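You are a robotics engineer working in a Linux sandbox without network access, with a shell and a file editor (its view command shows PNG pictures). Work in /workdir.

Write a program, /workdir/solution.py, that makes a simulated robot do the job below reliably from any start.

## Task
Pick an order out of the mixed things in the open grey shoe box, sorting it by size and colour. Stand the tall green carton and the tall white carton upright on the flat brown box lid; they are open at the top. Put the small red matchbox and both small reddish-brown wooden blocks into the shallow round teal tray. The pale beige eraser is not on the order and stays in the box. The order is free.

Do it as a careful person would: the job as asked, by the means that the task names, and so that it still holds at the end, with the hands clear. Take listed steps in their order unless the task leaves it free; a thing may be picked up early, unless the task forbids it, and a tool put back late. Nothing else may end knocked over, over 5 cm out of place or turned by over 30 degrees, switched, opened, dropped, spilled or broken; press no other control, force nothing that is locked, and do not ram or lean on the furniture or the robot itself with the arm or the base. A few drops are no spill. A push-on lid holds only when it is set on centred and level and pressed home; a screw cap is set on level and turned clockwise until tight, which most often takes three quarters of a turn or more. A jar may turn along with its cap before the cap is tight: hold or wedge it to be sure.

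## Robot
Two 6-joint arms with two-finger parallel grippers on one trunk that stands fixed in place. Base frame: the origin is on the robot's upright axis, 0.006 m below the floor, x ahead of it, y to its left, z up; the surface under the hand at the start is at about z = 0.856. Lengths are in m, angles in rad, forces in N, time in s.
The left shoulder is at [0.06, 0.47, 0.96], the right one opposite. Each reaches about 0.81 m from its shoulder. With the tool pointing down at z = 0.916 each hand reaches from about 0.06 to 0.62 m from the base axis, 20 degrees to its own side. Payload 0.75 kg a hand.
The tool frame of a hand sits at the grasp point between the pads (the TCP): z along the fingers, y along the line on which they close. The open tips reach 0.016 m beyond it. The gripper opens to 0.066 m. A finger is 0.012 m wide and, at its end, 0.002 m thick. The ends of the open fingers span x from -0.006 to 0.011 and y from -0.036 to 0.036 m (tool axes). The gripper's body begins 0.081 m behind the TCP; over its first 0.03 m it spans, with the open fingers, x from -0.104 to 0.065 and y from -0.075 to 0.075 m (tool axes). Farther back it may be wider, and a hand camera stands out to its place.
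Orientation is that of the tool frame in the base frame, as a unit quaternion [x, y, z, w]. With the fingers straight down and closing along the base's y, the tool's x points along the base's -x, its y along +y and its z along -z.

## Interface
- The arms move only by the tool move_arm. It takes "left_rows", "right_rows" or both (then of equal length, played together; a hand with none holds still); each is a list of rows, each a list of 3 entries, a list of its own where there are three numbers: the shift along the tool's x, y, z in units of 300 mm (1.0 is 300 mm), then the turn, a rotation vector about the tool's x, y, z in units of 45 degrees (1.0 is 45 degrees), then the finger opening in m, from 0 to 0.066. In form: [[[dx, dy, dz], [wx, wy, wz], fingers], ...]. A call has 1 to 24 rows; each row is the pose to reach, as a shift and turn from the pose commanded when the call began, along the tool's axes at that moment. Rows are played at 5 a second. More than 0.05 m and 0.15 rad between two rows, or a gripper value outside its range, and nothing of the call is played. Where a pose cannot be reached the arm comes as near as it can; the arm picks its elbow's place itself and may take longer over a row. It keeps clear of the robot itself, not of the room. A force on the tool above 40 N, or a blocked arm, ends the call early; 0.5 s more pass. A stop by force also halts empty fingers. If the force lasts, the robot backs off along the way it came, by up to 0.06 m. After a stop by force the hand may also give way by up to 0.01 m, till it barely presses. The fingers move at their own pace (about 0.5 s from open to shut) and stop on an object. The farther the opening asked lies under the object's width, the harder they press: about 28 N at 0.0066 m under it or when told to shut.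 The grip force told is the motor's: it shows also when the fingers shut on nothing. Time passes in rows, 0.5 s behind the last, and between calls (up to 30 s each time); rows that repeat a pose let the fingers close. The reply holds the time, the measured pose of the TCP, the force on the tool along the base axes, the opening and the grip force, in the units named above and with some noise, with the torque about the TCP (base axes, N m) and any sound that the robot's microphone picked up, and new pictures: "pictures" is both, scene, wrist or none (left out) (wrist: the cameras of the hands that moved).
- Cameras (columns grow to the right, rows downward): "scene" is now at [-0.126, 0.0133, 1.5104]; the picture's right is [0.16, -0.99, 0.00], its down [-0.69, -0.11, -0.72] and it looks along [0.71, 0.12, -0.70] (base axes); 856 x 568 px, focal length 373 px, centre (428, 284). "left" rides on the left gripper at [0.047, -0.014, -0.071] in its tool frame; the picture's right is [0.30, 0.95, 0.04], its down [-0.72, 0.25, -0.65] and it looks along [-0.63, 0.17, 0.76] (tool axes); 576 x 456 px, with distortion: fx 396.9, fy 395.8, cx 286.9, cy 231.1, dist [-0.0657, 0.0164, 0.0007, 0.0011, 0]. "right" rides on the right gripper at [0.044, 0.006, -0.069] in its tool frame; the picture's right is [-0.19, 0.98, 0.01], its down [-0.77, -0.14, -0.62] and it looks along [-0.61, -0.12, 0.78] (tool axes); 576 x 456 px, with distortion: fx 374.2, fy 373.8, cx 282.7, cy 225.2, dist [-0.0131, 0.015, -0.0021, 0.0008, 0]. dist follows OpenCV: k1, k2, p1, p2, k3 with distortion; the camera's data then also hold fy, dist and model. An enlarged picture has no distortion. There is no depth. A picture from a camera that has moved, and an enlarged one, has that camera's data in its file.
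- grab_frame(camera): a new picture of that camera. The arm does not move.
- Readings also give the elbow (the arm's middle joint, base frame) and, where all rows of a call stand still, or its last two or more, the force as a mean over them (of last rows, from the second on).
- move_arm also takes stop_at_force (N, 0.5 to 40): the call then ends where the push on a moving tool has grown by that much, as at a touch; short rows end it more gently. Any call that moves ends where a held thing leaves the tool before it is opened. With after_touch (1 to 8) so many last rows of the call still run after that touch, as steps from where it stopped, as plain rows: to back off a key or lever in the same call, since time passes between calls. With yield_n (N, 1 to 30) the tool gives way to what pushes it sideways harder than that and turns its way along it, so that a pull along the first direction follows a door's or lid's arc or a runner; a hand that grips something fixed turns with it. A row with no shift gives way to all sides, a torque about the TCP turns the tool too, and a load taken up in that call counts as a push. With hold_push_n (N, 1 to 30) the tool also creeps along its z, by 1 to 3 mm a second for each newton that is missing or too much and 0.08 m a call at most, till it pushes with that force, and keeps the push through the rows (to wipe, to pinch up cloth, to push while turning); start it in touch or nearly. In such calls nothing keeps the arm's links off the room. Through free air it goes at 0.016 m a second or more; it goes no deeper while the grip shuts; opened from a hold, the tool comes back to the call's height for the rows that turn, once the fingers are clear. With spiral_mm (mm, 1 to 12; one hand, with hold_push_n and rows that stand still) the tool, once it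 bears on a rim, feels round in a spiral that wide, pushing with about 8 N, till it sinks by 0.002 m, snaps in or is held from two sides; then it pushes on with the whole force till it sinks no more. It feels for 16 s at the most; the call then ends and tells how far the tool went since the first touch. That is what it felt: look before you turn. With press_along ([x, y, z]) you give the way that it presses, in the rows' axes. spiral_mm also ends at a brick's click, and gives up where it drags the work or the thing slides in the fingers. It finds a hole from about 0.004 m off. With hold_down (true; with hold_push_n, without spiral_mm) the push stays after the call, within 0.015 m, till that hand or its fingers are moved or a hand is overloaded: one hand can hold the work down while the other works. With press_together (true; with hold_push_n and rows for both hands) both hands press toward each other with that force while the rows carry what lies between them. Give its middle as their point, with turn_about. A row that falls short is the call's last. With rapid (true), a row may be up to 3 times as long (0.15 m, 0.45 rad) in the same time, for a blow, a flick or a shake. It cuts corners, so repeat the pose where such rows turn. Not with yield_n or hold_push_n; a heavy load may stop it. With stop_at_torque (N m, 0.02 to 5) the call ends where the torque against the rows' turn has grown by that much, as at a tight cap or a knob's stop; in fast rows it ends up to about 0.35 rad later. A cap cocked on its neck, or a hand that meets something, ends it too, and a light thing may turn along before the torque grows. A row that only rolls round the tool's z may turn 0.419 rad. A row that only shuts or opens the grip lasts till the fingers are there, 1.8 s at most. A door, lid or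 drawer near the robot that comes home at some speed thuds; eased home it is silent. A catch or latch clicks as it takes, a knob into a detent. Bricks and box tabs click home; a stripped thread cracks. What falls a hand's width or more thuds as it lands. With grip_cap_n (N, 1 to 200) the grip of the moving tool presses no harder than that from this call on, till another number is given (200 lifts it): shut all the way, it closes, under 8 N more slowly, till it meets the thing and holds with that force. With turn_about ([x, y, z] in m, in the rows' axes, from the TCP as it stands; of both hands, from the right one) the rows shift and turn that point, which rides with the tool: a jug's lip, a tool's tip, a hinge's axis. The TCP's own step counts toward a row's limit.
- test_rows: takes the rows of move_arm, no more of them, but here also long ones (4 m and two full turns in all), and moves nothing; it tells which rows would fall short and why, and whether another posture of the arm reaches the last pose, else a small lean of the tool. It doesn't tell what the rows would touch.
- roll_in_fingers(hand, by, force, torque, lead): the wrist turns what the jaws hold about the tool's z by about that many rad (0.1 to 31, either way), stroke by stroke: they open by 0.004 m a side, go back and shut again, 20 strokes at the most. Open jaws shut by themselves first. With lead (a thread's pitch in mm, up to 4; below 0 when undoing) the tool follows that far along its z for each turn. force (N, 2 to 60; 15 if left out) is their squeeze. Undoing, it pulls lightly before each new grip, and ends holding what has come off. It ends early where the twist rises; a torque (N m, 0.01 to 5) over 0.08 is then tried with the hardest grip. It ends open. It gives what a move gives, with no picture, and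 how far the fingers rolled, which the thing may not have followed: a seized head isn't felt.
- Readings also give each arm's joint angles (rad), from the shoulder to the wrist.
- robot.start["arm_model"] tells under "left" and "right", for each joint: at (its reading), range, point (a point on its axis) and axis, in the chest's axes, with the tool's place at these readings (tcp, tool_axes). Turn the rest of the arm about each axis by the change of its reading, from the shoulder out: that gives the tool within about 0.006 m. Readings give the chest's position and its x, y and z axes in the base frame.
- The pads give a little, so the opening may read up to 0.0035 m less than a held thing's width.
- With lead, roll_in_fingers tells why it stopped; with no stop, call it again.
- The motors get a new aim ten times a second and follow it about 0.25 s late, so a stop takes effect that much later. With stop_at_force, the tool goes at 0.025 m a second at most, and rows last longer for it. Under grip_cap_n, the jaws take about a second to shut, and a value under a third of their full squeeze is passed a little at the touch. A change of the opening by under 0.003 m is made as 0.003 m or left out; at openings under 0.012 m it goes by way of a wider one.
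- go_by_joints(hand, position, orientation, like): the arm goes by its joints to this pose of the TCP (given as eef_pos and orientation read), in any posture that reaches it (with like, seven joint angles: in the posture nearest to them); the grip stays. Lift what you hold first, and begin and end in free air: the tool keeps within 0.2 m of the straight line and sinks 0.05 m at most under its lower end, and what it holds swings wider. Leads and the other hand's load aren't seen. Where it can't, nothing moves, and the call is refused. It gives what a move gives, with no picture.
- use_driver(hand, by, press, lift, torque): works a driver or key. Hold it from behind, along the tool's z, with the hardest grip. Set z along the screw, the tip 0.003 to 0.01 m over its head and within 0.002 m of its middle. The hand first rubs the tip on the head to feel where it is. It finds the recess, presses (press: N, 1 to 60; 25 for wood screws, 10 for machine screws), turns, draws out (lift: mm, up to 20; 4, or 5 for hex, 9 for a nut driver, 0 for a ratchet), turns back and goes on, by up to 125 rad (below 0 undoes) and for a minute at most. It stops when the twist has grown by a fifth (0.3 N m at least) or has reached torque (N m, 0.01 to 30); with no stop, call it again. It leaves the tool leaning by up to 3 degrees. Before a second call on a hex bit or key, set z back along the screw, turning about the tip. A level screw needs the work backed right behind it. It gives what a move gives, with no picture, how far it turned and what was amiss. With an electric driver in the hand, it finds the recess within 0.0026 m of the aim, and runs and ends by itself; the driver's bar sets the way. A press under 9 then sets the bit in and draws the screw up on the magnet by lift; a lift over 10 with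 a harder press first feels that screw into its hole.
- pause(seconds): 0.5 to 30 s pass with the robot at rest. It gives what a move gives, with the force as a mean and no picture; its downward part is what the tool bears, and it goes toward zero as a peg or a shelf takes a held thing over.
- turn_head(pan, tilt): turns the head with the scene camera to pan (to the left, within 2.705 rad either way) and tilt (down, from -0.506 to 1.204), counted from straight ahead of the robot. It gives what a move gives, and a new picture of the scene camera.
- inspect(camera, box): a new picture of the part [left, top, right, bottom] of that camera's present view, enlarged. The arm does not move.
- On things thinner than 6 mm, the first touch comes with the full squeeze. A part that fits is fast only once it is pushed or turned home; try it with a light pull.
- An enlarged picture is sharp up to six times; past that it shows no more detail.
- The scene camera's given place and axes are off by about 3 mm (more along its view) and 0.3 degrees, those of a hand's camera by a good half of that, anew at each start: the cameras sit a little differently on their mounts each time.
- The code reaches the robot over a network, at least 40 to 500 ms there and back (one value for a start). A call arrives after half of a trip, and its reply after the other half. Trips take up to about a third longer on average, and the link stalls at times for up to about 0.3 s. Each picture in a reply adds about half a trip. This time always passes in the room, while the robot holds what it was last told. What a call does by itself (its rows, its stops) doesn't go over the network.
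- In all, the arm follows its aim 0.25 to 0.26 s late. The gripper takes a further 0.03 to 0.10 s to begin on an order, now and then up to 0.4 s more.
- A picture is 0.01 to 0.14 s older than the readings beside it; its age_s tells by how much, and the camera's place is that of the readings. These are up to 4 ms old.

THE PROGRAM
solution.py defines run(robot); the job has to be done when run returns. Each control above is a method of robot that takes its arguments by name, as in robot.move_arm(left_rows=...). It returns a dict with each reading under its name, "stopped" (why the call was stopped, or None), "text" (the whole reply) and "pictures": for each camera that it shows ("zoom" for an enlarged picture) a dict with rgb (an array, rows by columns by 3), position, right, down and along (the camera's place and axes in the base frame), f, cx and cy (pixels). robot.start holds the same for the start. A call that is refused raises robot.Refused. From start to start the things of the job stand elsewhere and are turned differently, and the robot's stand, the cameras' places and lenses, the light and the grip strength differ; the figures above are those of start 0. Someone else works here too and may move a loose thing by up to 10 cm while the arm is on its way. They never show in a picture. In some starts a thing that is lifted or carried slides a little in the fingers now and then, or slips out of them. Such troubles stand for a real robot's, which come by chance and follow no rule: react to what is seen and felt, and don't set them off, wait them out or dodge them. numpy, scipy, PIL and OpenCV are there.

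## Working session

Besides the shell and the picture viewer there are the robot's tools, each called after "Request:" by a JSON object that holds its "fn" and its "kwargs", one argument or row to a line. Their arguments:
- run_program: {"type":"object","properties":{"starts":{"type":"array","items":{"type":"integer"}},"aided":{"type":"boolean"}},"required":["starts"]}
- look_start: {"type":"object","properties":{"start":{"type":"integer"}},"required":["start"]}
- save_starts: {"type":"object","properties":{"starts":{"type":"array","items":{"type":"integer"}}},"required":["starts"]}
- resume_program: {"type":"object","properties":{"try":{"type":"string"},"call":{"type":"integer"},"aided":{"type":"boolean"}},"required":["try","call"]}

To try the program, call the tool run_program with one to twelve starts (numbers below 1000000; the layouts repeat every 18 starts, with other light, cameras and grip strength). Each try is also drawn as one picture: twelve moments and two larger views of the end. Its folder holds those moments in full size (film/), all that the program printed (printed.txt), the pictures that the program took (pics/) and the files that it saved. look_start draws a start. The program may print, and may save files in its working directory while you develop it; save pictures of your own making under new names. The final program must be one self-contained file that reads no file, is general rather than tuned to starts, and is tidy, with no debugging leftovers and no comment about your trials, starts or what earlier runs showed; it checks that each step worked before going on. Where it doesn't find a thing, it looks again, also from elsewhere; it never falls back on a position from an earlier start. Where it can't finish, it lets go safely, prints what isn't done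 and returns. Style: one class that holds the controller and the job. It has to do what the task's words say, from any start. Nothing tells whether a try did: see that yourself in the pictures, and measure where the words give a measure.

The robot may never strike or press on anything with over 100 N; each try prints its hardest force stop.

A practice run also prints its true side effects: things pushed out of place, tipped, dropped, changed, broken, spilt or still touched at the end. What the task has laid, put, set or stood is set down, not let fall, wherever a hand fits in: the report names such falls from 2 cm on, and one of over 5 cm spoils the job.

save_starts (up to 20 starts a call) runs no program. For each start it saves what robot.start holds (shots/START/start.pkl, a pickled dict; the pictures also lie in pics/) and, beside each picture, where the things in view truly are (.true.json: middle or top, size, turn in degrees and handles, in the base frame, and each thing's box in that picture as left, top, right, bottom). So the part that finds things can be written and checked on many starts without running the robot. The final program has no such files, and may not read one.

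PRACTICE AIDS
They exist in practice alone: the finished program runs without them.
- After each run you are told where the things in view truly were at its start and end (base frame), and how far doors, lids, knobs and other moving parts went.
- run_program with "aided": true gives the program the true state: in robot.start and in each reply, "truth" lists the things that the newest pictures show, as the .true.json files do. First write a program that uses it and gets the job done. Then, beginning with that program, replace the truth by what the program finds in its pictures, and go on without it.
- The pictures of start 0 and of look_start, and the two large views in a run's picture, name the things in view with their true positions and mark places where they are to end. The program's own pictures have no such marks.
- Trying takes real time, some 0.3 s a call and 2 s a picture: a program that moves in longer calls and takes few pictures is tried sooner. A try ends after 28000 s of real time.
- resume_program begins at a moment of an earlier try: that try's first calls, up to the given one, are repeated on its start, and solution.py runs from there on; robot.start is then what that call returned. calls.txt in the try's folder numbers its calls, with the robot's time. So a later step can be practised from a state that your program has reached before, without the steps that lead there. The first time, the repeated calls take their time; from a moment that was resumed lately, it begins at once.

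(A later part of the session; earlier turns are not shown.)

View /workdir/runs/030_start5005/film.png

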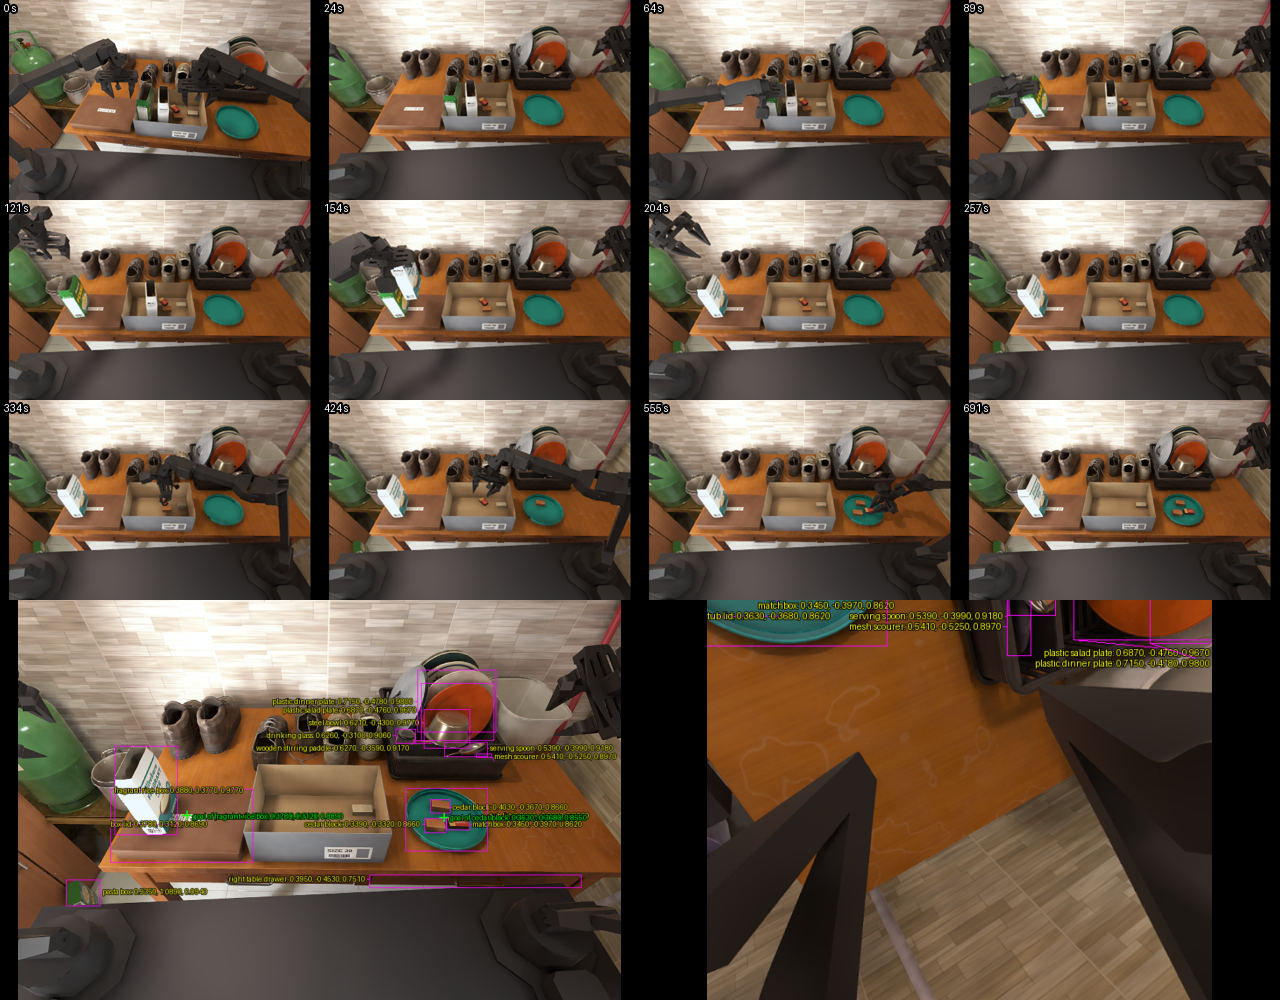

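```bash
cd /workdir && ls runs/030_start5005/pics | head -80; ls runs/030_start5005/film; wc -l src/*.py; cat src/f_job.py | sed -n 1,420p
```

```text
000_left.json
000_left.png
000_right.json
000_right.png
000_scene.json
000_scene.png
011_scene.json
011_scene.png
012_zoom.json
012_zoom.png
013_zoom.json
013_zoom.png
014_zoom.json
014_zoom.png
015_zoom.json
015_zoom.png
018_left.json
018_left.png
021_left.json
021_left.png
027_left.json
027_left.png
042_zoom.json
042_zoom.png
044_zoom.json
044_zoom.png
063_zoom.json
063_zoom.png
069_left.json
069_left.png
083_zoom.json
083_zoom.png
087_zoom.json
087_zoom.png
090_zoom.json
090_zoom.png
107_zoom.json
107_zoom.png
110_left.json
110_left.png
112_left.json
112_left.png
116_zoom.json
116_zoom.png
118_left.json
118_left.png
121_left.json
121_left.png
124_zoom.json
124_zoom.png
127_left.json
127_left.png
129_left.json
129_left.png
133_zoom.json
133_zoom.png
135_left.json
135_left.png
137_left.json
137_left.png
141_zoom.json
141_zoom.png
143_left.json
143_left.png
145_left.json
145_left.png
149_zoom.json
149_zoom.png
150_zoom.json
150_zoom.png
152_right.json
152_right.png
154_right.json
154_right.png
157_right.json
157_right.png
162_right.json
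162_right.png
174_zoom.json
174_zoom.png
00_0s.png
01_24s.png
02_64s.png
03_89s.png
04_121s.png
05_154s.png
06_204s.png
07_257s.png
08_334s.png
09_424s.png
10_555s.png
11_691s.png
   90 src/a_geom.py
  172 src/b_things.py
  162 src/c_vision.py
  203 src/d_find.py
  374 src/e_plan.py
  645 src/f_job.py
 1646 total
# ---------------------------------------------------------------- the controller and the job

# How far each joint gives for each metre of the tool's lever, and how much more under a carton.
SAG, CARTON_SAG = np.array([[0, 0.0435, 0.017, 0.035, 0.025, 0], [0, 0.029, 0.011, 0.054, 0.036, 0]])
# How far friction holds each joint back; in the shoulder it grows with the load.
FRICTION = np.array([0.0023, 0, 0.007, 0.0013, 0.003, 0.0033])
# The doubt in each joint's zero, and in the place of an arm against the scene camera.
ARM_DOUBT = np.array([0.018, 0.018, 0.018, 0.04, 0.04, 0.05, 0.004, 0.004, 0.004])
PARKING_HEIGHT = 1.18
CARTON_GRIP, SMALL_GRIP = 24, 12
HEAD_POSES = ((-0.05, 0.85), (0.2, 0.75), (-0.3, 0.75), (0.0, 0.95))
MOST_MOVES, MOST_SETBACKS = 15, 5


def droop(hand, joints, drag, laden):
    """How far the joints come to rest from their command; `drag` tells which way each was last turned."""
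    levers, friction = -error_slopes(hand, joints)[2, :6], FRICTION.copy()
    friction[1] = levers[1] * (0.05 if laden else 0.035)
    return levers * (SAG + laden * CARTON_SAG) - drag * friction


def paced(hand, joints, pace):
    """A path of joint angles as batches of rows, each of which starts and ends gently."""
    positions, axes = forward(hand, joints)
    steps = np.max([norm(np.diff(positions, axis=0)), 0.2 * abs(np.diff(joints, axis=0)).max(1),
                    0.3 * norm(spin_vector(axes[1:] @ np.swapaxes(axes[:-1], 1, 2)))], axis=0)
    marks = np.r_[0, np.cumsum(steps / pace + 1e-6)]
    count = int(np.ceil(marks[-1] / 19))
    rows = np.arange(int(np.ceil(marks[-1] / count)) + 3)
    speeds = np.minimum(np.minimum(rows, rows[::-1]) + 0.6, 3)
    return [np.array([np.interp(marks[-1] / count * (batch + np.cumsum(speeds) / speeds.sum()), marks, angles)
                      for angles in joints.T]).T for batch in range(count)]


class OrderPicker:
    """Drives the two arms and does the job. A step that fails raises RuntimeError and is tried anew."""

    def __init__(self, robot):
        self.robot, self.readings = robot, dict(robot.start)
        self.things, self.small, self.scene = {}, [], None
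        self.arms = {hand: self.new_arm(hand) for hand in SIDE}
        self.setbacks = 0

    def new_arm(self, hand):
        position = np.array(self.readings[f"{hand}_eef_pos"])
        axes = Rotation.from_quat(self.readings[f"{hand}_orientation"]).as_matrix()
        camera = make_view(self.readings["pictures"][hand])
        camera.eye, camera.axes = (camera.eye - position) @ axes, axes.T @ camera.axes
        return Record(hand=hand, camera=camera, command=(position, axes), strength=LIFTING_LEVER,
                      opening=OPEN, laden=False, drag=np.zeros(6), trail=[], failed_grasps=[],
                      errors=np.zeros(9), covariance=np.diag(ARM_DOUBT ** 2), sightings=0)

    # ------------------------------------------------------------ readings

    def call(self, control, **arguments):
        try:
            reply = getattr(self.robot, control)(**arguments)
        except self.robot.Refused as refusal:
            raise RuntimeError(f"{control} was refused: {refusal}") from refusal
        self.readings.update(reply)
        return reply

    def joints(self, hand):
        return np.delete(self.readings[f"{hand}_joint angles"], 2)

    def pose(self, hand, joints=None):
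        """The pose of the tool, now or at other readings, corrected by what the cameras have shown."""
        errors = self.arms[hand].errors
        position, axes = forward(hand, (self.joints(hand) if joints is None else joints) + errors[:6])
        return position + errors[6:], axes

    def grip_width(self, hand):
        return self.readings[f"{hand}_grip_width"]

    def upward_force(self, hand):
        return self.readings[f"{hand}_contact_force"][2]

    def holding(self, hand):
        return self.arms[hand].opening == 0 and self.grip_width(hand) > 0.007

    def others(self, thing=None):
        return [other for other in [*self.things.values(), *self.small] if other is not thing]

    # ------------------------------------------------------------ moving

    def play(self, hand, positions, axes, **options):
        """Sends poses of the tool, as the motors count them, in one call; tells why it ended early."""
        arm = self.arms[hand]
        origin, frame = arm.command
        shifts, turns = (positions - origin) @ frame / 0.3, spin_vector(frame.T @ axes) / (np.pi / 4)
        rows = [[shift, twist, float(arm.opening)] for shift, twist in zip(shifts.tolist(), turns.tolist())]
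        reply = self.call("move_arm", **{f"{hand}_rows": rows}, **options)
        stop = reply["stopped"] or ("out of reach" if "out of reach" in reply["text"] else None)
        arm.command = positions[-1], axes[-1]
        if stop:
            for either in SIDE:
                self.anchor(either)
        return stop

    def anchor(self, hand):
        """Tells an arm to stay where it is, so that the pose from which its rows are counted is known."""
        arm, joints = self.arms[hand], self.joints(hand)
        arm.drag = np.zeros(6)
        position, axes = arm.command = forward(hand, joints - droop(hand, joints, arm.drag, arm.laden))
        with contextlib.suppress(RuntimeError):
            self.call("go_by_joints", hand=hand, like=self.readings[f"{hand}_joint angles"],
                      position=position.tolist(), orientation=Rotation.from_matrix(axes).as_quat().tolist())

    def set_fingers(self, hand, opening, **options):
        arm = self.arms[hand]
        arm.opening = opening
        self.play(hand, *(np.array([part] * 2) for part in arm.command), **options)

    def drive(self, hand, path, pace, retries=3):
        """Takes the joints along a path, with commands that allow for sag and friction.

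        On a stretched arm friction alone can read as a large force; it then goes on more slowly.
        """
        arm, aim = self.arms[hand], self.joints(hand)
        batches = paced(hand, np.r_[[aim], path], pace)
        for number, batch in enumerate(batches):
            commands = []
            for row in batch:
                arm.drag, aim = np.clip(arm.drag + np.clip((row - aim) / 0.004, -0.7, 0.7), -1, 1), row
                commands.append(row - droop(hand, row, arm.drag, arm.laden))
            if pose_gaps(*forward(hand, commands[0]), arm.command) > 0.035:
                commands.insert(0, (inverse(hand, *arm.command) + commands[0]) / 2)
            stop = self.play(hand, *forward(hand, np.array(commands)))
            reached = norm(batch - self.joints(hand)).argmin()
            arm.trail += list(batch[:reached + 1])
            if stop and retries and "force" in stop and self.joints(hand)[2] < 1.2:
                rest = np.concatenate([batch[reached:], *batches[number + 1:]])
                return self.drive(hand, rest, max(pace / 2, 0.005), retries - 1)
            if stop:
                raise RuntimeError(f"the {hand} arm stopped: {stop}")

    def follow(self, hand, positions, axes, pace=0.033):
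        """Takes the tool through true poses, and gives its offset from the last."""
        errors = self.arms[hand].errors
        self.drive(hand, np.atleast_2d(inverse(hand, positions - errors[6:], axes)) - errors[:6], pace)
        return self.pose(hand)[0] - np.atleast_2d(positions)[-1]

    def travel(self, hand, position, axes):
        """Takes an empty hand to a pose, over whatever is in the way."""
        things = self.others() + [hand_bounds(other, OPEN, *self.pose(other)) for other in SIDE if other != hand]
        self.follow(hand, *route(hand, self.pose(hand), (position, axes), self.arms[hand].opening, things))

    def park(self, hand):
        """Takes a hand to its own side, out of the scene camera's way."""
        position = np.array([0.33, SHOULDER[hand][1], PARKING_HEIGHT])
        if norm(self.pose(hand)[0] - position) > 0.03:
            self.travel(hand, position, turn("YZ", -0.5, -1.5 * SIDE[hand]) @ DOWN)
            self.anchor(hand)

    def clear_hands(self, but=None):
        for hand in SIDE:
            if hand != but:
                self.park(hand)

    def wake(self, hand):
        """Parks a hand before anything is known of what lies below it."""
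        self.anchor(hand)
        self.follow(hand, *rise(hand, *self.pose(hand), PARKING_HEIGHT))
        self.park(hand)

    # ------------------------------------------------------------ pictures

    def scene_view(self, points, border):
        """An enlarged scene picture around the points, with the arms masked."""
        points = (points[:, None] + grid((-border, border), (-border, border), [0])).reshape(-1, 3)
        pixels = project(self.scene, points)
        box = np.clip([pixels.min(0), pixels.max(0)], 0, self.scene.usable.shape[::-1]).astype(int)
        view = make_view(self.call("inspect", camera="scene", box=box.ravel().tolist())["pictures"]["zoom"])
        for hand, arm in self.arms.items():
            position, axes = self.pose(hand)
            links = np.array([SHOULDER[hand], self.readings[f"{hand}_elbow"],
                              position - WRIST_TO_TCP * axes[:, 2], position - 0.12 * axes[:, 2]])
            parts = [(links[at:at + 2, None] + grid(*[(-0.026, 0.026)] * 3)).reshape(-1, 3) for at in range(3)]
            for part in parts + [carry(cloud, position, axes) for cloud in hand_points(hand, arm.opening)]:
                view.usable[silhouette(view, part)] = 0
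        return view

    def hand_view(self, hand):
        """A picture from a hand, set right by the landmarks, which also tell the arm's errors."""
        arm = self.arms[hand]
        self.set_fingers(hand, arm.opening, pictures="wrist")
        view = changed(make_view(self.readings["pictures"][hand]), eye=arm.camera.eye, axes=arm.camera.axes)
        position, axes = self.pose(hand)
        view = mounted(past_fingers(view, self.grip_width(hand)), position, axes)
        slopes = error_slopes(hand, self.joints(hand) + arm.errors[:6])
        covariance = arm.covariance + np.diag([0] * 6 + [0.002 ** 2] * 3) + np.diag(ARM_DOUBT / 12) ** 2
        if not arm.sightings:
            covariance = np.linalg.inv(np.linalg.inv(covariance) + slopes[:3].T @ slopes[:3] / 0.007 ** 2)
        wobble = 0.008 * np.r_[np.cross(np.eye(3), position - points_of(self.things["box"], UP / 2)).T, np.eye(3)]
        expected = slopes @ covariance @ slopes.T + wobble @ wobble.T
        aligned, step, rest, score = align(view, position, expected, [self.things[name] for name in HOLDERS],
                                           [self.things[name] for name in CARTONS])
        if score < 0.5:
            return view
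        gain = covariance @ slopes.T @ np.linalg.inv(expected)
        arm.errors, arm.covariance = arm.errors + gain @ step, covariance - gain @ (expected - rest) @ gain.T
        arm.sightings += 1
        return aligned

    def look_down(self, hand, points, distance, earlier):
        """Looks at some points with a hand's camera, from another side than the earlier times."""
        earlier.append(outlook(self.arms[hand], points, distance, self.others(), earlier))
        self.clear_hands(but=hand)
        self.arms[hand].opening = OPEN
        self.travel(hand, *earlier[-1])
        return self.hand_view(hand)

    def calibrate(self, hand):
        """Shows the box to a hand's camera from two sides, and gives those views."""
        arm, earlier, views = self.arms[hand], [], []
        rim = points_of(self.things["box"], grid(*[np.linspace(-0.55, 0.55, 5)] * 2, [1]))
        while len(views) < 2:
            if len(earlier) == 4:
                raise RuntimeError(f"the {hand} hand's camera does not make out the box")
            sightings = arm.sightings
            view = self.look_down(hand, rim, 0.31, earlier)
            if arm.sightings > sightings:
                views.append(view)
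        return views

    # ------------------------------------------------------------ finding the things

    def nearest_hand(self, name):
        return min(SIDE, key=lambda hand: norm(SHOULDER[hand] - self.things[name].position))

    def places_on(self, name, thing):
        """The places where a thing can stand in the box, on the lid or in the tray."""
        holder = self.things[name]
        level = holder.size[2] if name == "lid" else FLOOR
        places = places_around(holder.position + level * UP, (0.2, 0.2), thing)
        return places[margin(holder, places) > 0.35 * thing.size.min()]

    def places_beside(self, name, thing):
        """The free places of the table to the left and the right of the lid or the tray."""
        places = places_around(self.things[name].position, (0.17, 0.25), thing)
        in_line = abs(within(self.things["box"], places)[:, 0]) < 0.125
        return places[in_line & on_table(places, self.others())]

    def survey(self, pan, tilt):
        """Finds the box, the lid, the tray and the cartons with the scene camera."""
        self.scene = make_view(self.call("turn_head", pan=pan, tilt=tilt)["pictures"]["scene"])
        box = new_thing("box", [0.42, 0, 0.85])
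        box = find(self.scene, box, places_around(box.position, (0.22, 0.5), box), [], doubt=(0.012, 0, 0))
        close = self.scene_view(corners(box) + 0.04 * UP, 0.07)
        found = [refine([close], box, [], (0.005, 0, 0))]
        for name in ("lid", "tray"):
            thing = new_thing(name, found[0].position)
            thing = find(self.scene, thing, places_around(thing.position, (0.22, 0.7), thing), found)
            found.append(refine([self.scene_view(corners(thing), 0.08)], thing, found))
        for thing in found:
            if thing.match < SEEN:
                raise RuntimeError(f"the {thing.name} is not found")
        self.things = dict(zip(HOLDERS, found))
        for name in CARTONS:
            carton = new_thing(name, box.position)
            self.things[name] = find(close, carton, self.places_on("box", carton), self.others(), doubt=CARTON_DOUBT)

    def measure_cartons(self):
        """Fits the cartons to the scene camera's view and a hand's views together, which tells their heights."""
        views = [self.scene_view(corners(self.things["box"]) + 0.04 * UP, 0.07)]
        views += self.calibrate(self.nearest_hand("lid"))
        for name in CARTONS * 2:
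            self.things[name] = refine(views, self.things[name], self.others(self.things[name]), CARTON_DOUBT)

    def relocate(self, view, name):
        """Looks for a large thing anew if a picture does not show it in its place; tells whether it has moved."""
        thing = self.things[name]
        others = [other for other in self.things.values() if other is not thing]
        thing.match = match_of(view, thing, others)
        if thing.match > WELL_SEEN:
            return False
        grounds = [places_around(thing.position, (0.14, 0.14), thing)]
        if name in CARTONS:
            grounds = [self.places_on("box", thing), self.places_on("lid", thing), self.places_beside("lid", thing)]
        found = best_of(find(view, thing, places, others) for places in grounds)
        if found.match < max(SEEN, thing.match + 0.08):
            return False
        thing.match, moved = found.match, displacement(found, thing)
        if name in CARTONS and moved < 0.022:
            return False  # From afar a carton is not placed any better than that.
        self.things[name] = found
        return moved > 0.015

    def look_around(self, held=None):
        """Checks with the scene camera where the large things are; tells whether any has moved."""
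        view = self.scene_view(np.concatenate([corners(thing) for thing in self.things.values()]), 0.1)
        return any([self.relocate(view, name) for name, thing in self.things.items() if thing is not held])

    def seek_carton(self, name):
        """Looks with the hands' cameras for a carton that the scene camera does not make out."""
        for holder in ("lid", "box"):
            if self.things[name].match < SEEN:
                points = self.places_on(holder, self.things[name])[::7] + 0.12 * UP
                self.relocate(self.look_down(self.nearest_hand("lid"), points, 0.31, []), name)

    def scan(self, hand, places, expected):
        """The small things on some places, seen by a hand from as many sides as it takes to find those expected."""
        large, earlier, found, unseen = list(self.things.values()), [], [], places[::29] + 0.02 * UP
        while len(unseen) and len(earlier) < 3 and len(ordered(found)) < expected:
            view = self.look_down(hand, unseen, 0.29, earlier)
            found += find_small(view, places, large + found, SMALL, expected - len(ordered(found)))
            if len(found) == len(ordered(found)):
                found += find_small(view, places, large + found, ("eraser",), 1)
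            missed = ~shows(view, unseen) | hidden(view.eye, unseen, solids(*large))
            unseen = unseen[missed] if missed.sum() > 5 else unseen
        return found

    def take_stock(self):
        """Finds the small things: in the tray, then in the box, and on the table if none is left there."""
        hand, block, large = self.nearest_hand("tray"), new_thing("block", UP), list(self.things.values())
        in_tray = self.places_on("tray", block)
        self.small = find_small(self.scene_view(corners(self.things["tray"]), 0.06), in_tray, large)
        if len(self.small) == SMALL_COUNT:
            return
        if not self.arms[hand].sightings:
            self.calibrate(hand)
        self.small = self.small + self.scan(hand, self.places_on("box", block), SMALL_COUNT - len(self.small))
        if self.waiting_small():
            return
        self.small = max(self.small_in_tray(), ordered(self.scan(hand, in_tray, SMALL_COUNT)), key=len)
        if len(self.small) == SMALL_COUNT:
            return
        beside = self.places_beside("tray", block)
        near_box = beside[:, 1] > self.things["tray"].position[1]
        for places in (beside[near_box], beside[~near_box]):
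            if not self.waiting_small():
                self.small += self.scan(hand, places, SMALL_COUNT - len(ordered(self.small)))

    # ------------------------------------------------------------ handling

    def plan_delivery(self, thing, grasps, others):
        box, lid, tray = (self.things[name] for name in HOLDERS)
        if thing.name in CARTONS:
            return plan_onto_lid(thing, grasps, box, lid, others)
        return plan_into_tray(thing, grasps, box, tray, others)

    def plan_shifts(self, thing, grasps, others, taker):
        """Ways to move a thing within the box, the cheapest first."""
        box = self.things["box"]
        plans = plan_relays(thing, grasps, box, others, taker.hand)
        if thing.name in SMALL and margin(box, thing.position) > 0:
            for arm, helper in itertools.permutations(self.arms.values()):
                brace = plan_brace(helper, box, others)
                if brace.cost < TOO_COSTLY:
                    plans += plan_drags(arm, thing, brace, others)
        return sorted(plans, key=lambda plan: plan.cost)

    def plan_next(self, things, holder):
        """The best move for one of the things: to its holder, or within the box to where that is easier."""
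        if min(self.things["box"].match, self.things[holder].match) < 0.4:
            raise RuntimeError(f"the box or the {holder} is no longer seen")
        taker, choices = self.arms[self.nearest_hand(holder)], []
        for thing in things:
            others = self.others(thing)
            grasps = [grasp for arm in self.arms.values() for grasp in best_grasps(arm, thing, others)]
            choices.append((thing, grasps, others))
        best = cheapest(self.plan_delivery(*choice) for choice in choices)
        if best.cost < DETOUR + 1:
            return best
        for thing, grasps, others in choices:
            for shift in self.plan_shifts(thing, grasps, others, taker):
                if shift.cost + DETOUR + 0.5 < min(best.cost, TOO_COSTLY):
                    onward = best_grasps(taker, placed(shift), others)
                    shift.cost += DETOUR + self.plan_delivery(placed(shift), onward, others).cost
                    best = cheapest([best, shift])
        return best

    def approach(self, thing, grasp):
        """Takes a hand to where its way in begins."""
        positions, axes = way_in(thing, grasp)
        self.arms[grasp.hand].opening = grasp.opening
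        self.travel(grasp.hand, positions[0], axes[0])

    def hover(self, thing, grasp):
        """Takes a hand over a thing and, if its camera has the thing in sight, sets its pose by a last look."""
        arm = self.arms[grasp.hand]
        if not arm.sightings:
            self.calibrate(arm.hand)
        arm.failed_grasps.append(grasp_pose(thing, grasp))
        self.clear_hands(but=arm.hand)
        self.approach(thing, grasp)
        view = self.hand_view(arm.hand)
        if grasp.sight < 0.5:
            return
        seen = find_again(view, thing, self.others(thing))
        if seen.match < 0.3 + 0.25 * grasp.sight:
            raise RuntimeError(f"the {thing.name} is not where it was")
        moved, thing.position = displacement(seen, thing), seen.position
        thing.axes = turn("Z", yaw_of(thing) + np.arctan(np.tan(yaw_of(seen) - yaw_of(thing))))
        if moved > 0.016:
            raise RuntimeError(f"the {thing.name} has moved")

    def reach_in(self, thing, grasp):
        """Lowers the open fingers around a thing in steps; if one lands on something, tries further aside."""
        hand, (positions, axes) = grasp.hand, way_in(thing, grasp)
        across, outward = axes[-1][:, 1], unit(positions[0] - positions[-1])
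        step, aside, shifts = 1, 0.0, None
        while step < len(positions):
            moment = np.array(self.readings[f"{hand}_moment"])
            lag = self.follow(hand, positions[step] + aside * across, axes[step], 0.009) @ outward
            blocked = self.upward_force(hand) > 18 if step < len(positions) - 1 else lag > 0.42 * thing.size[2]
            if lag < 0.009 and not blocked:
                step += 1
                continue
            if shifts is None:
                side = np.copysign(1, np.cross(across, UP) @ (self.readings[f"{hand}_moment"] - moment))
                shifts = [side * shift for shift in (0.004, -0.004, 0.008, -0.008)]
            if not shifts:
                raise RuntimeError(f"the fingers do not get down around the {thing.name}")
            step, aside = max(step - 2, 0), shifts.pop(0)

    def take(self, thing, grasp):
        hand = grasp.hand
        self.hover(thing, grasp)
        try:
```

```bash
cd /workdir && sed -n 420,645p src/f_job.py
```

```text
        try:
            self.reach_in(thing, grasp)
            self.set_fingers(hand, 0, grip_cap_n=CARTON_GRIP if thing.name in CARTONS else SMALL_GRIP)
            if not self.holding(hand) or abs(self.grip_width(hand) - grasp.width) > 0.01:
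                raise RuntimeError(f"the fingers have missed the {thing.name}")
        except RuntimeError:
            self.let_go(thing, grasp)
            raise
        grasp.width = self.grip_width(hand)
        self.arms[hand].laden, self.arms[hand].trail = thing.name in CARTONS, [self.joints(hand)]

    def allow_for_slide(self, thing, grasp):
        """Corrects the grasp if a carton has come to hang by its narrow mouth; tells whether it has."""
        width = self.grip_width(grasp.hand)
        if thing.name in SMALL or width > grasp.width - 0.0015:
            return False
        grasp.width, grasp.offset = width, np.r_[grasp.offset[:2], thing.size[2] - 0.005]
        return True

    def carry_along(self, plan, part, pace):
        """Carries a thing along a part of its path, then checks the hold and that the arm has kept up."""
        thing, grasp, arm = plan.thing, plan.grasp, self.arms[plan.grasp.hand]
        positions, axes = carrying_path(thing, grasp, plan.place, plan.twist, plan.height)
        lag = self.follow(arm.hand, positions[part], axes[part], pace)
        if not self.holding(arm.hand):
            raise RuntimeError(f"the {thing.name} has slipped out of the fingers")
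        if self.allow_for_slide(thing, grasp):
            if part.stop <= WAY_UP.stop:
                raise RuntimeError(f"the {thing.name} has slid down in the fingers")
        elif norm(lag[:2]) > 0.012 or lag[2] < -0.017:
            if arm.laden and lever(arm.hand, *self.pose(arm.hand)) > arm.strength - 0.03:
                arm.strength -= 0.015
            raise RuntimeError(f"the {arm.hand} arm lags behind with the {thing.name}")

    def retrace(self, thing, grasp):
        """Takes a held thing back the way it came, to just above where it stood."""
        self.allow_for_slide(thing, grasp)
        positions, axes = self.pose(grasp.hand, np.array(self.arms[grasp.hand].trail[::-1]))
        positions[:, 2] = np.maximum(positions[:, 2], grasp_pose(thing, grasp)[0][2] + 0.012)
        self.follow(grasp.hand, positions, axes, 0.015)

    def deliver(self, plan):
        """Carries a held thing to just above its place, planning anew if things have moved; gives the last plan."""
        thing, pace = plan.thing, 0.018 if plan.thing.name in CARTONS else 0.025
        for _ in range(4):
            plan, tray = changed(plan, thing=changed(thing)), self.things["tray"]
            delivered = [other for other in self.small_in_tray() if other is not thing]
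            self.carry_along(plan, slice(0, 2), 0.008)
            self.carry_along(plan, slice(2, WAY_UP.stop), pace)
            for part, lift in ((WAY_ACROSS, plan.height - plan.place[2]), (WAY_DOWN, 0.025)):
                self.carry_along(plan, part, pace)
                thing.position, thing.axes = plan.place + lift * UP, placed(plan).axes
                if self.look_around(thing):
                    break
            else:
                return plan
            for other in delivered:
                other.position = other.position + self.things["tray"].position - tray.position
            plan = self.plan_delivery(thing, [plan.grasp], self.others(thing))
            if plan.cost > TOO_COSTLY:
                break
        raise RuntimeError(f"no place is found for the {thing.name}")

    def set_down(self, thing, grasp):
        """Lowers a held thing until it is felt to rest; right where it is, if its place was not reached."""
        hand, (position, axes) = grasp.hand, grasp_pose(thing, grasp)
        step, most_lag = (0.005, 0.007) if thing.name in CARTONS else (0.003, 0.005)
        if norm(self.pose(hand)[0] - position) > 0.06:
            position = self.pose(hand)[0] - 0.012 * UP
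        for height in np.arange(0.012, self.things["box"].position[2] - position[2] - 0.01, -step):
            lag = self.follow(hand, position + height * UP, axes, 0.006)[2]
            if lag > (0.002 if self.upward_force(hand) > 13 else most_lag) or not self.holding(hand):
                return

    def let_go(self, thing, grasp):
        """Stops pressing, opens the fingers where they are, and draws them out."""
        hand, arm = grasp.hand, self.arms[grasp.hand]
        arm.laden, arm.drag = False, np.zeros(6)
        try:
            position, axes = self.pose(hand)
            self.follow(hand, position + (0.005 if thing.name in SMALL else 0) * UP, axes)
        finally:
            self.set_fingers(hand, min(OPEN, max(grasp.opening, self.grip_width(hand) + 0.006)))
        self.withdraw(thing, grasp)

    def withdraw(self, thing, grasp):
        """Draws the fingers out the way they came in, from wherever they are."""
        positions, axes = way_in(thing, grasp)
        self.follow(grasp.hand, positions[::-1] + self.pose(grasp.hand)[0] - positions[-1], axes[::-1], 0.015)

    def carry_out(self, plan):
        """Takes a thing and sets it down as planned; if that cannot be done, puts it back."""
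        thing, grasp, arm = plan.thing, plan.grasp, self.arms[plan.grasp.hand]
        self.take(thing, grasp)
        rest = changed(thing)
        try:
            rest = placed(self.deliver(plan))
            arm.failed_grasps.pop()
        except RuntimeError:
            if self.holding(arm.hand):
                self.retrace(rest, grasp)
            raise
        finally:
            thing.position, thing.axes = rest.position, rest.axes
            self.release(thing, grasp)

    def press(self, thing, grasp):
        """Lowers the shut fingers until they bear lightly on a thing; gives how far below it they are aimed."""
        position, axes = grasp_pose(thing, grasp)
        for depth in np.arange(-0.006, 0.026, 0.004):
            if self.follow(grasp.hand, position - depth * UP, axes, 0.006)[2] > 0.007:
                return depth
        raise RuntimeError(f"the {grasp.hand} hand does not feel the {thing.name}")

    def drag(self, plan):
        """Draws a small thing along under the tips of the fingers, while the other hand holds the box."""
        thing, grasp, wall, hold = plan.thing, plan.grasp, plan.brace.thing, plan.brace.grasp
        self.hover(thing, grasp)
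        self.approach(wall, hold)
        try:
            self.reach_in(wall, hold)
            self.set_fingers(hold.hand, 0, grip_cap_n=SMALL_GRIP)
            places = np.linspace(thing.position, plan.place, 7) - self.press(thing, grasp) * UP
            self.follow(grasp.hand, *grasp_pose(changed(thing, position=places), grasp), 0.005)
        finally:
            try:
                self.withdraw(thing, grasp)
            finally:
                self.let_go(wall, hold)

    def release(self, thing, grasp):
        """Sets a thing down and lets go of it; if it has slipped out, frees any edge that is still pinched."""
        if self.holding(grasp.hand):
            try:
                self.set_down(thing, grasp)
            finally:
                self.let_go(thing, grasp)
        else:
            self.arms[grasp.hand].laden = False
            self.set_fingers(grasp.hand, 0.015)

    # ------------------------------------------------------------ the job

    def on_lid(self, carton):
        return carton.match >= SEEN and margin(self.things["lid"], corners(carton)).min() >= 0

    def waiting_cartons(self):
        return [carton for carton in map(self.things.get, CARTONS) if not self.on_lid(carton)]

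    def small_in_tray(self):
        return [thing for thing in ordered(self.small) if margin(self.things["tray"], thing.position) > 0]

    def waiting_small(self):
        return [thing for thing in ordered(self.small) if margin(self.things["tray"], thing.position) <= 0]

    def next_carton(self):
        """Makes one move with a carton; tells whether both were standing on the lid."""
        for name in CARTONS:
            self.seek_carton(name)
        if not self.waiting_cartons():
            return True
        plan = self.plan_next([carton for carton in self.waiting_cartons() if carton.match >= SEEN], "lid")
        if plan.cost > TOO_COSTLY:
            # The carton that is on the lid may have to make room.
            plan = self.plan_next(filter(self.on_lid, map(self.things.get, CARTONS)), "lid")
            if plan.cost > TOO_COSTLY or norm(plan.place - plan.thing.position) < 0.05:
                raise RuntimeError("no carton is found that a hand can take to the lid")
        self.carry_out(plan)
        return False

    def next_small(self):
        """Makes one move with a small thing; tells whether all were lying in the tray."""
        self.take_stock()
        if len(self.small_in_tray()) == SMALL_COUNT:
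            return True
        plan = self.plan_next(self.waiting_small(), "tray")
        if plan.cost > TOO_COSTLY:
            raise RuntimeError("nothing is found that a hand can take to the tray")
        (self.carry_out if plan.grasp.opening else self.drag)(plan)
        return False

    def prepare(self, pan, tilt):
        """Parks the hands and finds the large things."""
        for hand in SIDE:
            self.wake(hand)
        self.survey(pan, tilt)
        self.measure_cartons()
        return True

    def step_back(self):
        self.clear_hands()
        self.look_around()

    def attempt(self, step, *arguments):
        """Gives what a step tells, or None if it fails."""
        try:
            return step(*arguments)
        except (RuntimeError, ValueError) as trouble:
            print("Setback:", trouble)
            self.setbacks += 1
            return None

    def repeat(self, step):
        """Repeats a step until it finds its part of the job done, or has failed too often."""
        self.setbacks = 0
        for _ in range(MOST_MOVES):
            done = self.attempt(step)
            self.attempt(self.step_back)
            if done or self.setbacks >= MOST_SETBACKS:
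                return

    def work(self):
        """Does both parts of the job, checks both again, and says what is left."""
        if not any(self.attempt(self.prepare, *head) for head in HEAD_POSES):
            print("Not done: nothing was moved, as the box, the lid and the tray were not made out.")
            return
        for step in (self.next_carton, self.next_small) * 2:
            self.repeat(step)
        left = [f"the {carton.name} is not seen on the lid" for carton in self.waiting_cartons()]
        if len(self.small_in_tray()) < SMALL_COUNT:
            left.append(f"only {len(self.small_in_tray())} of the {SMALL_COUNT} small things are seen in the tray")
        print("Not done: " + "; ".join(left) + "." if left else "The order is complete.")


def run(robot):
    OrderPicker(robot).work()
```

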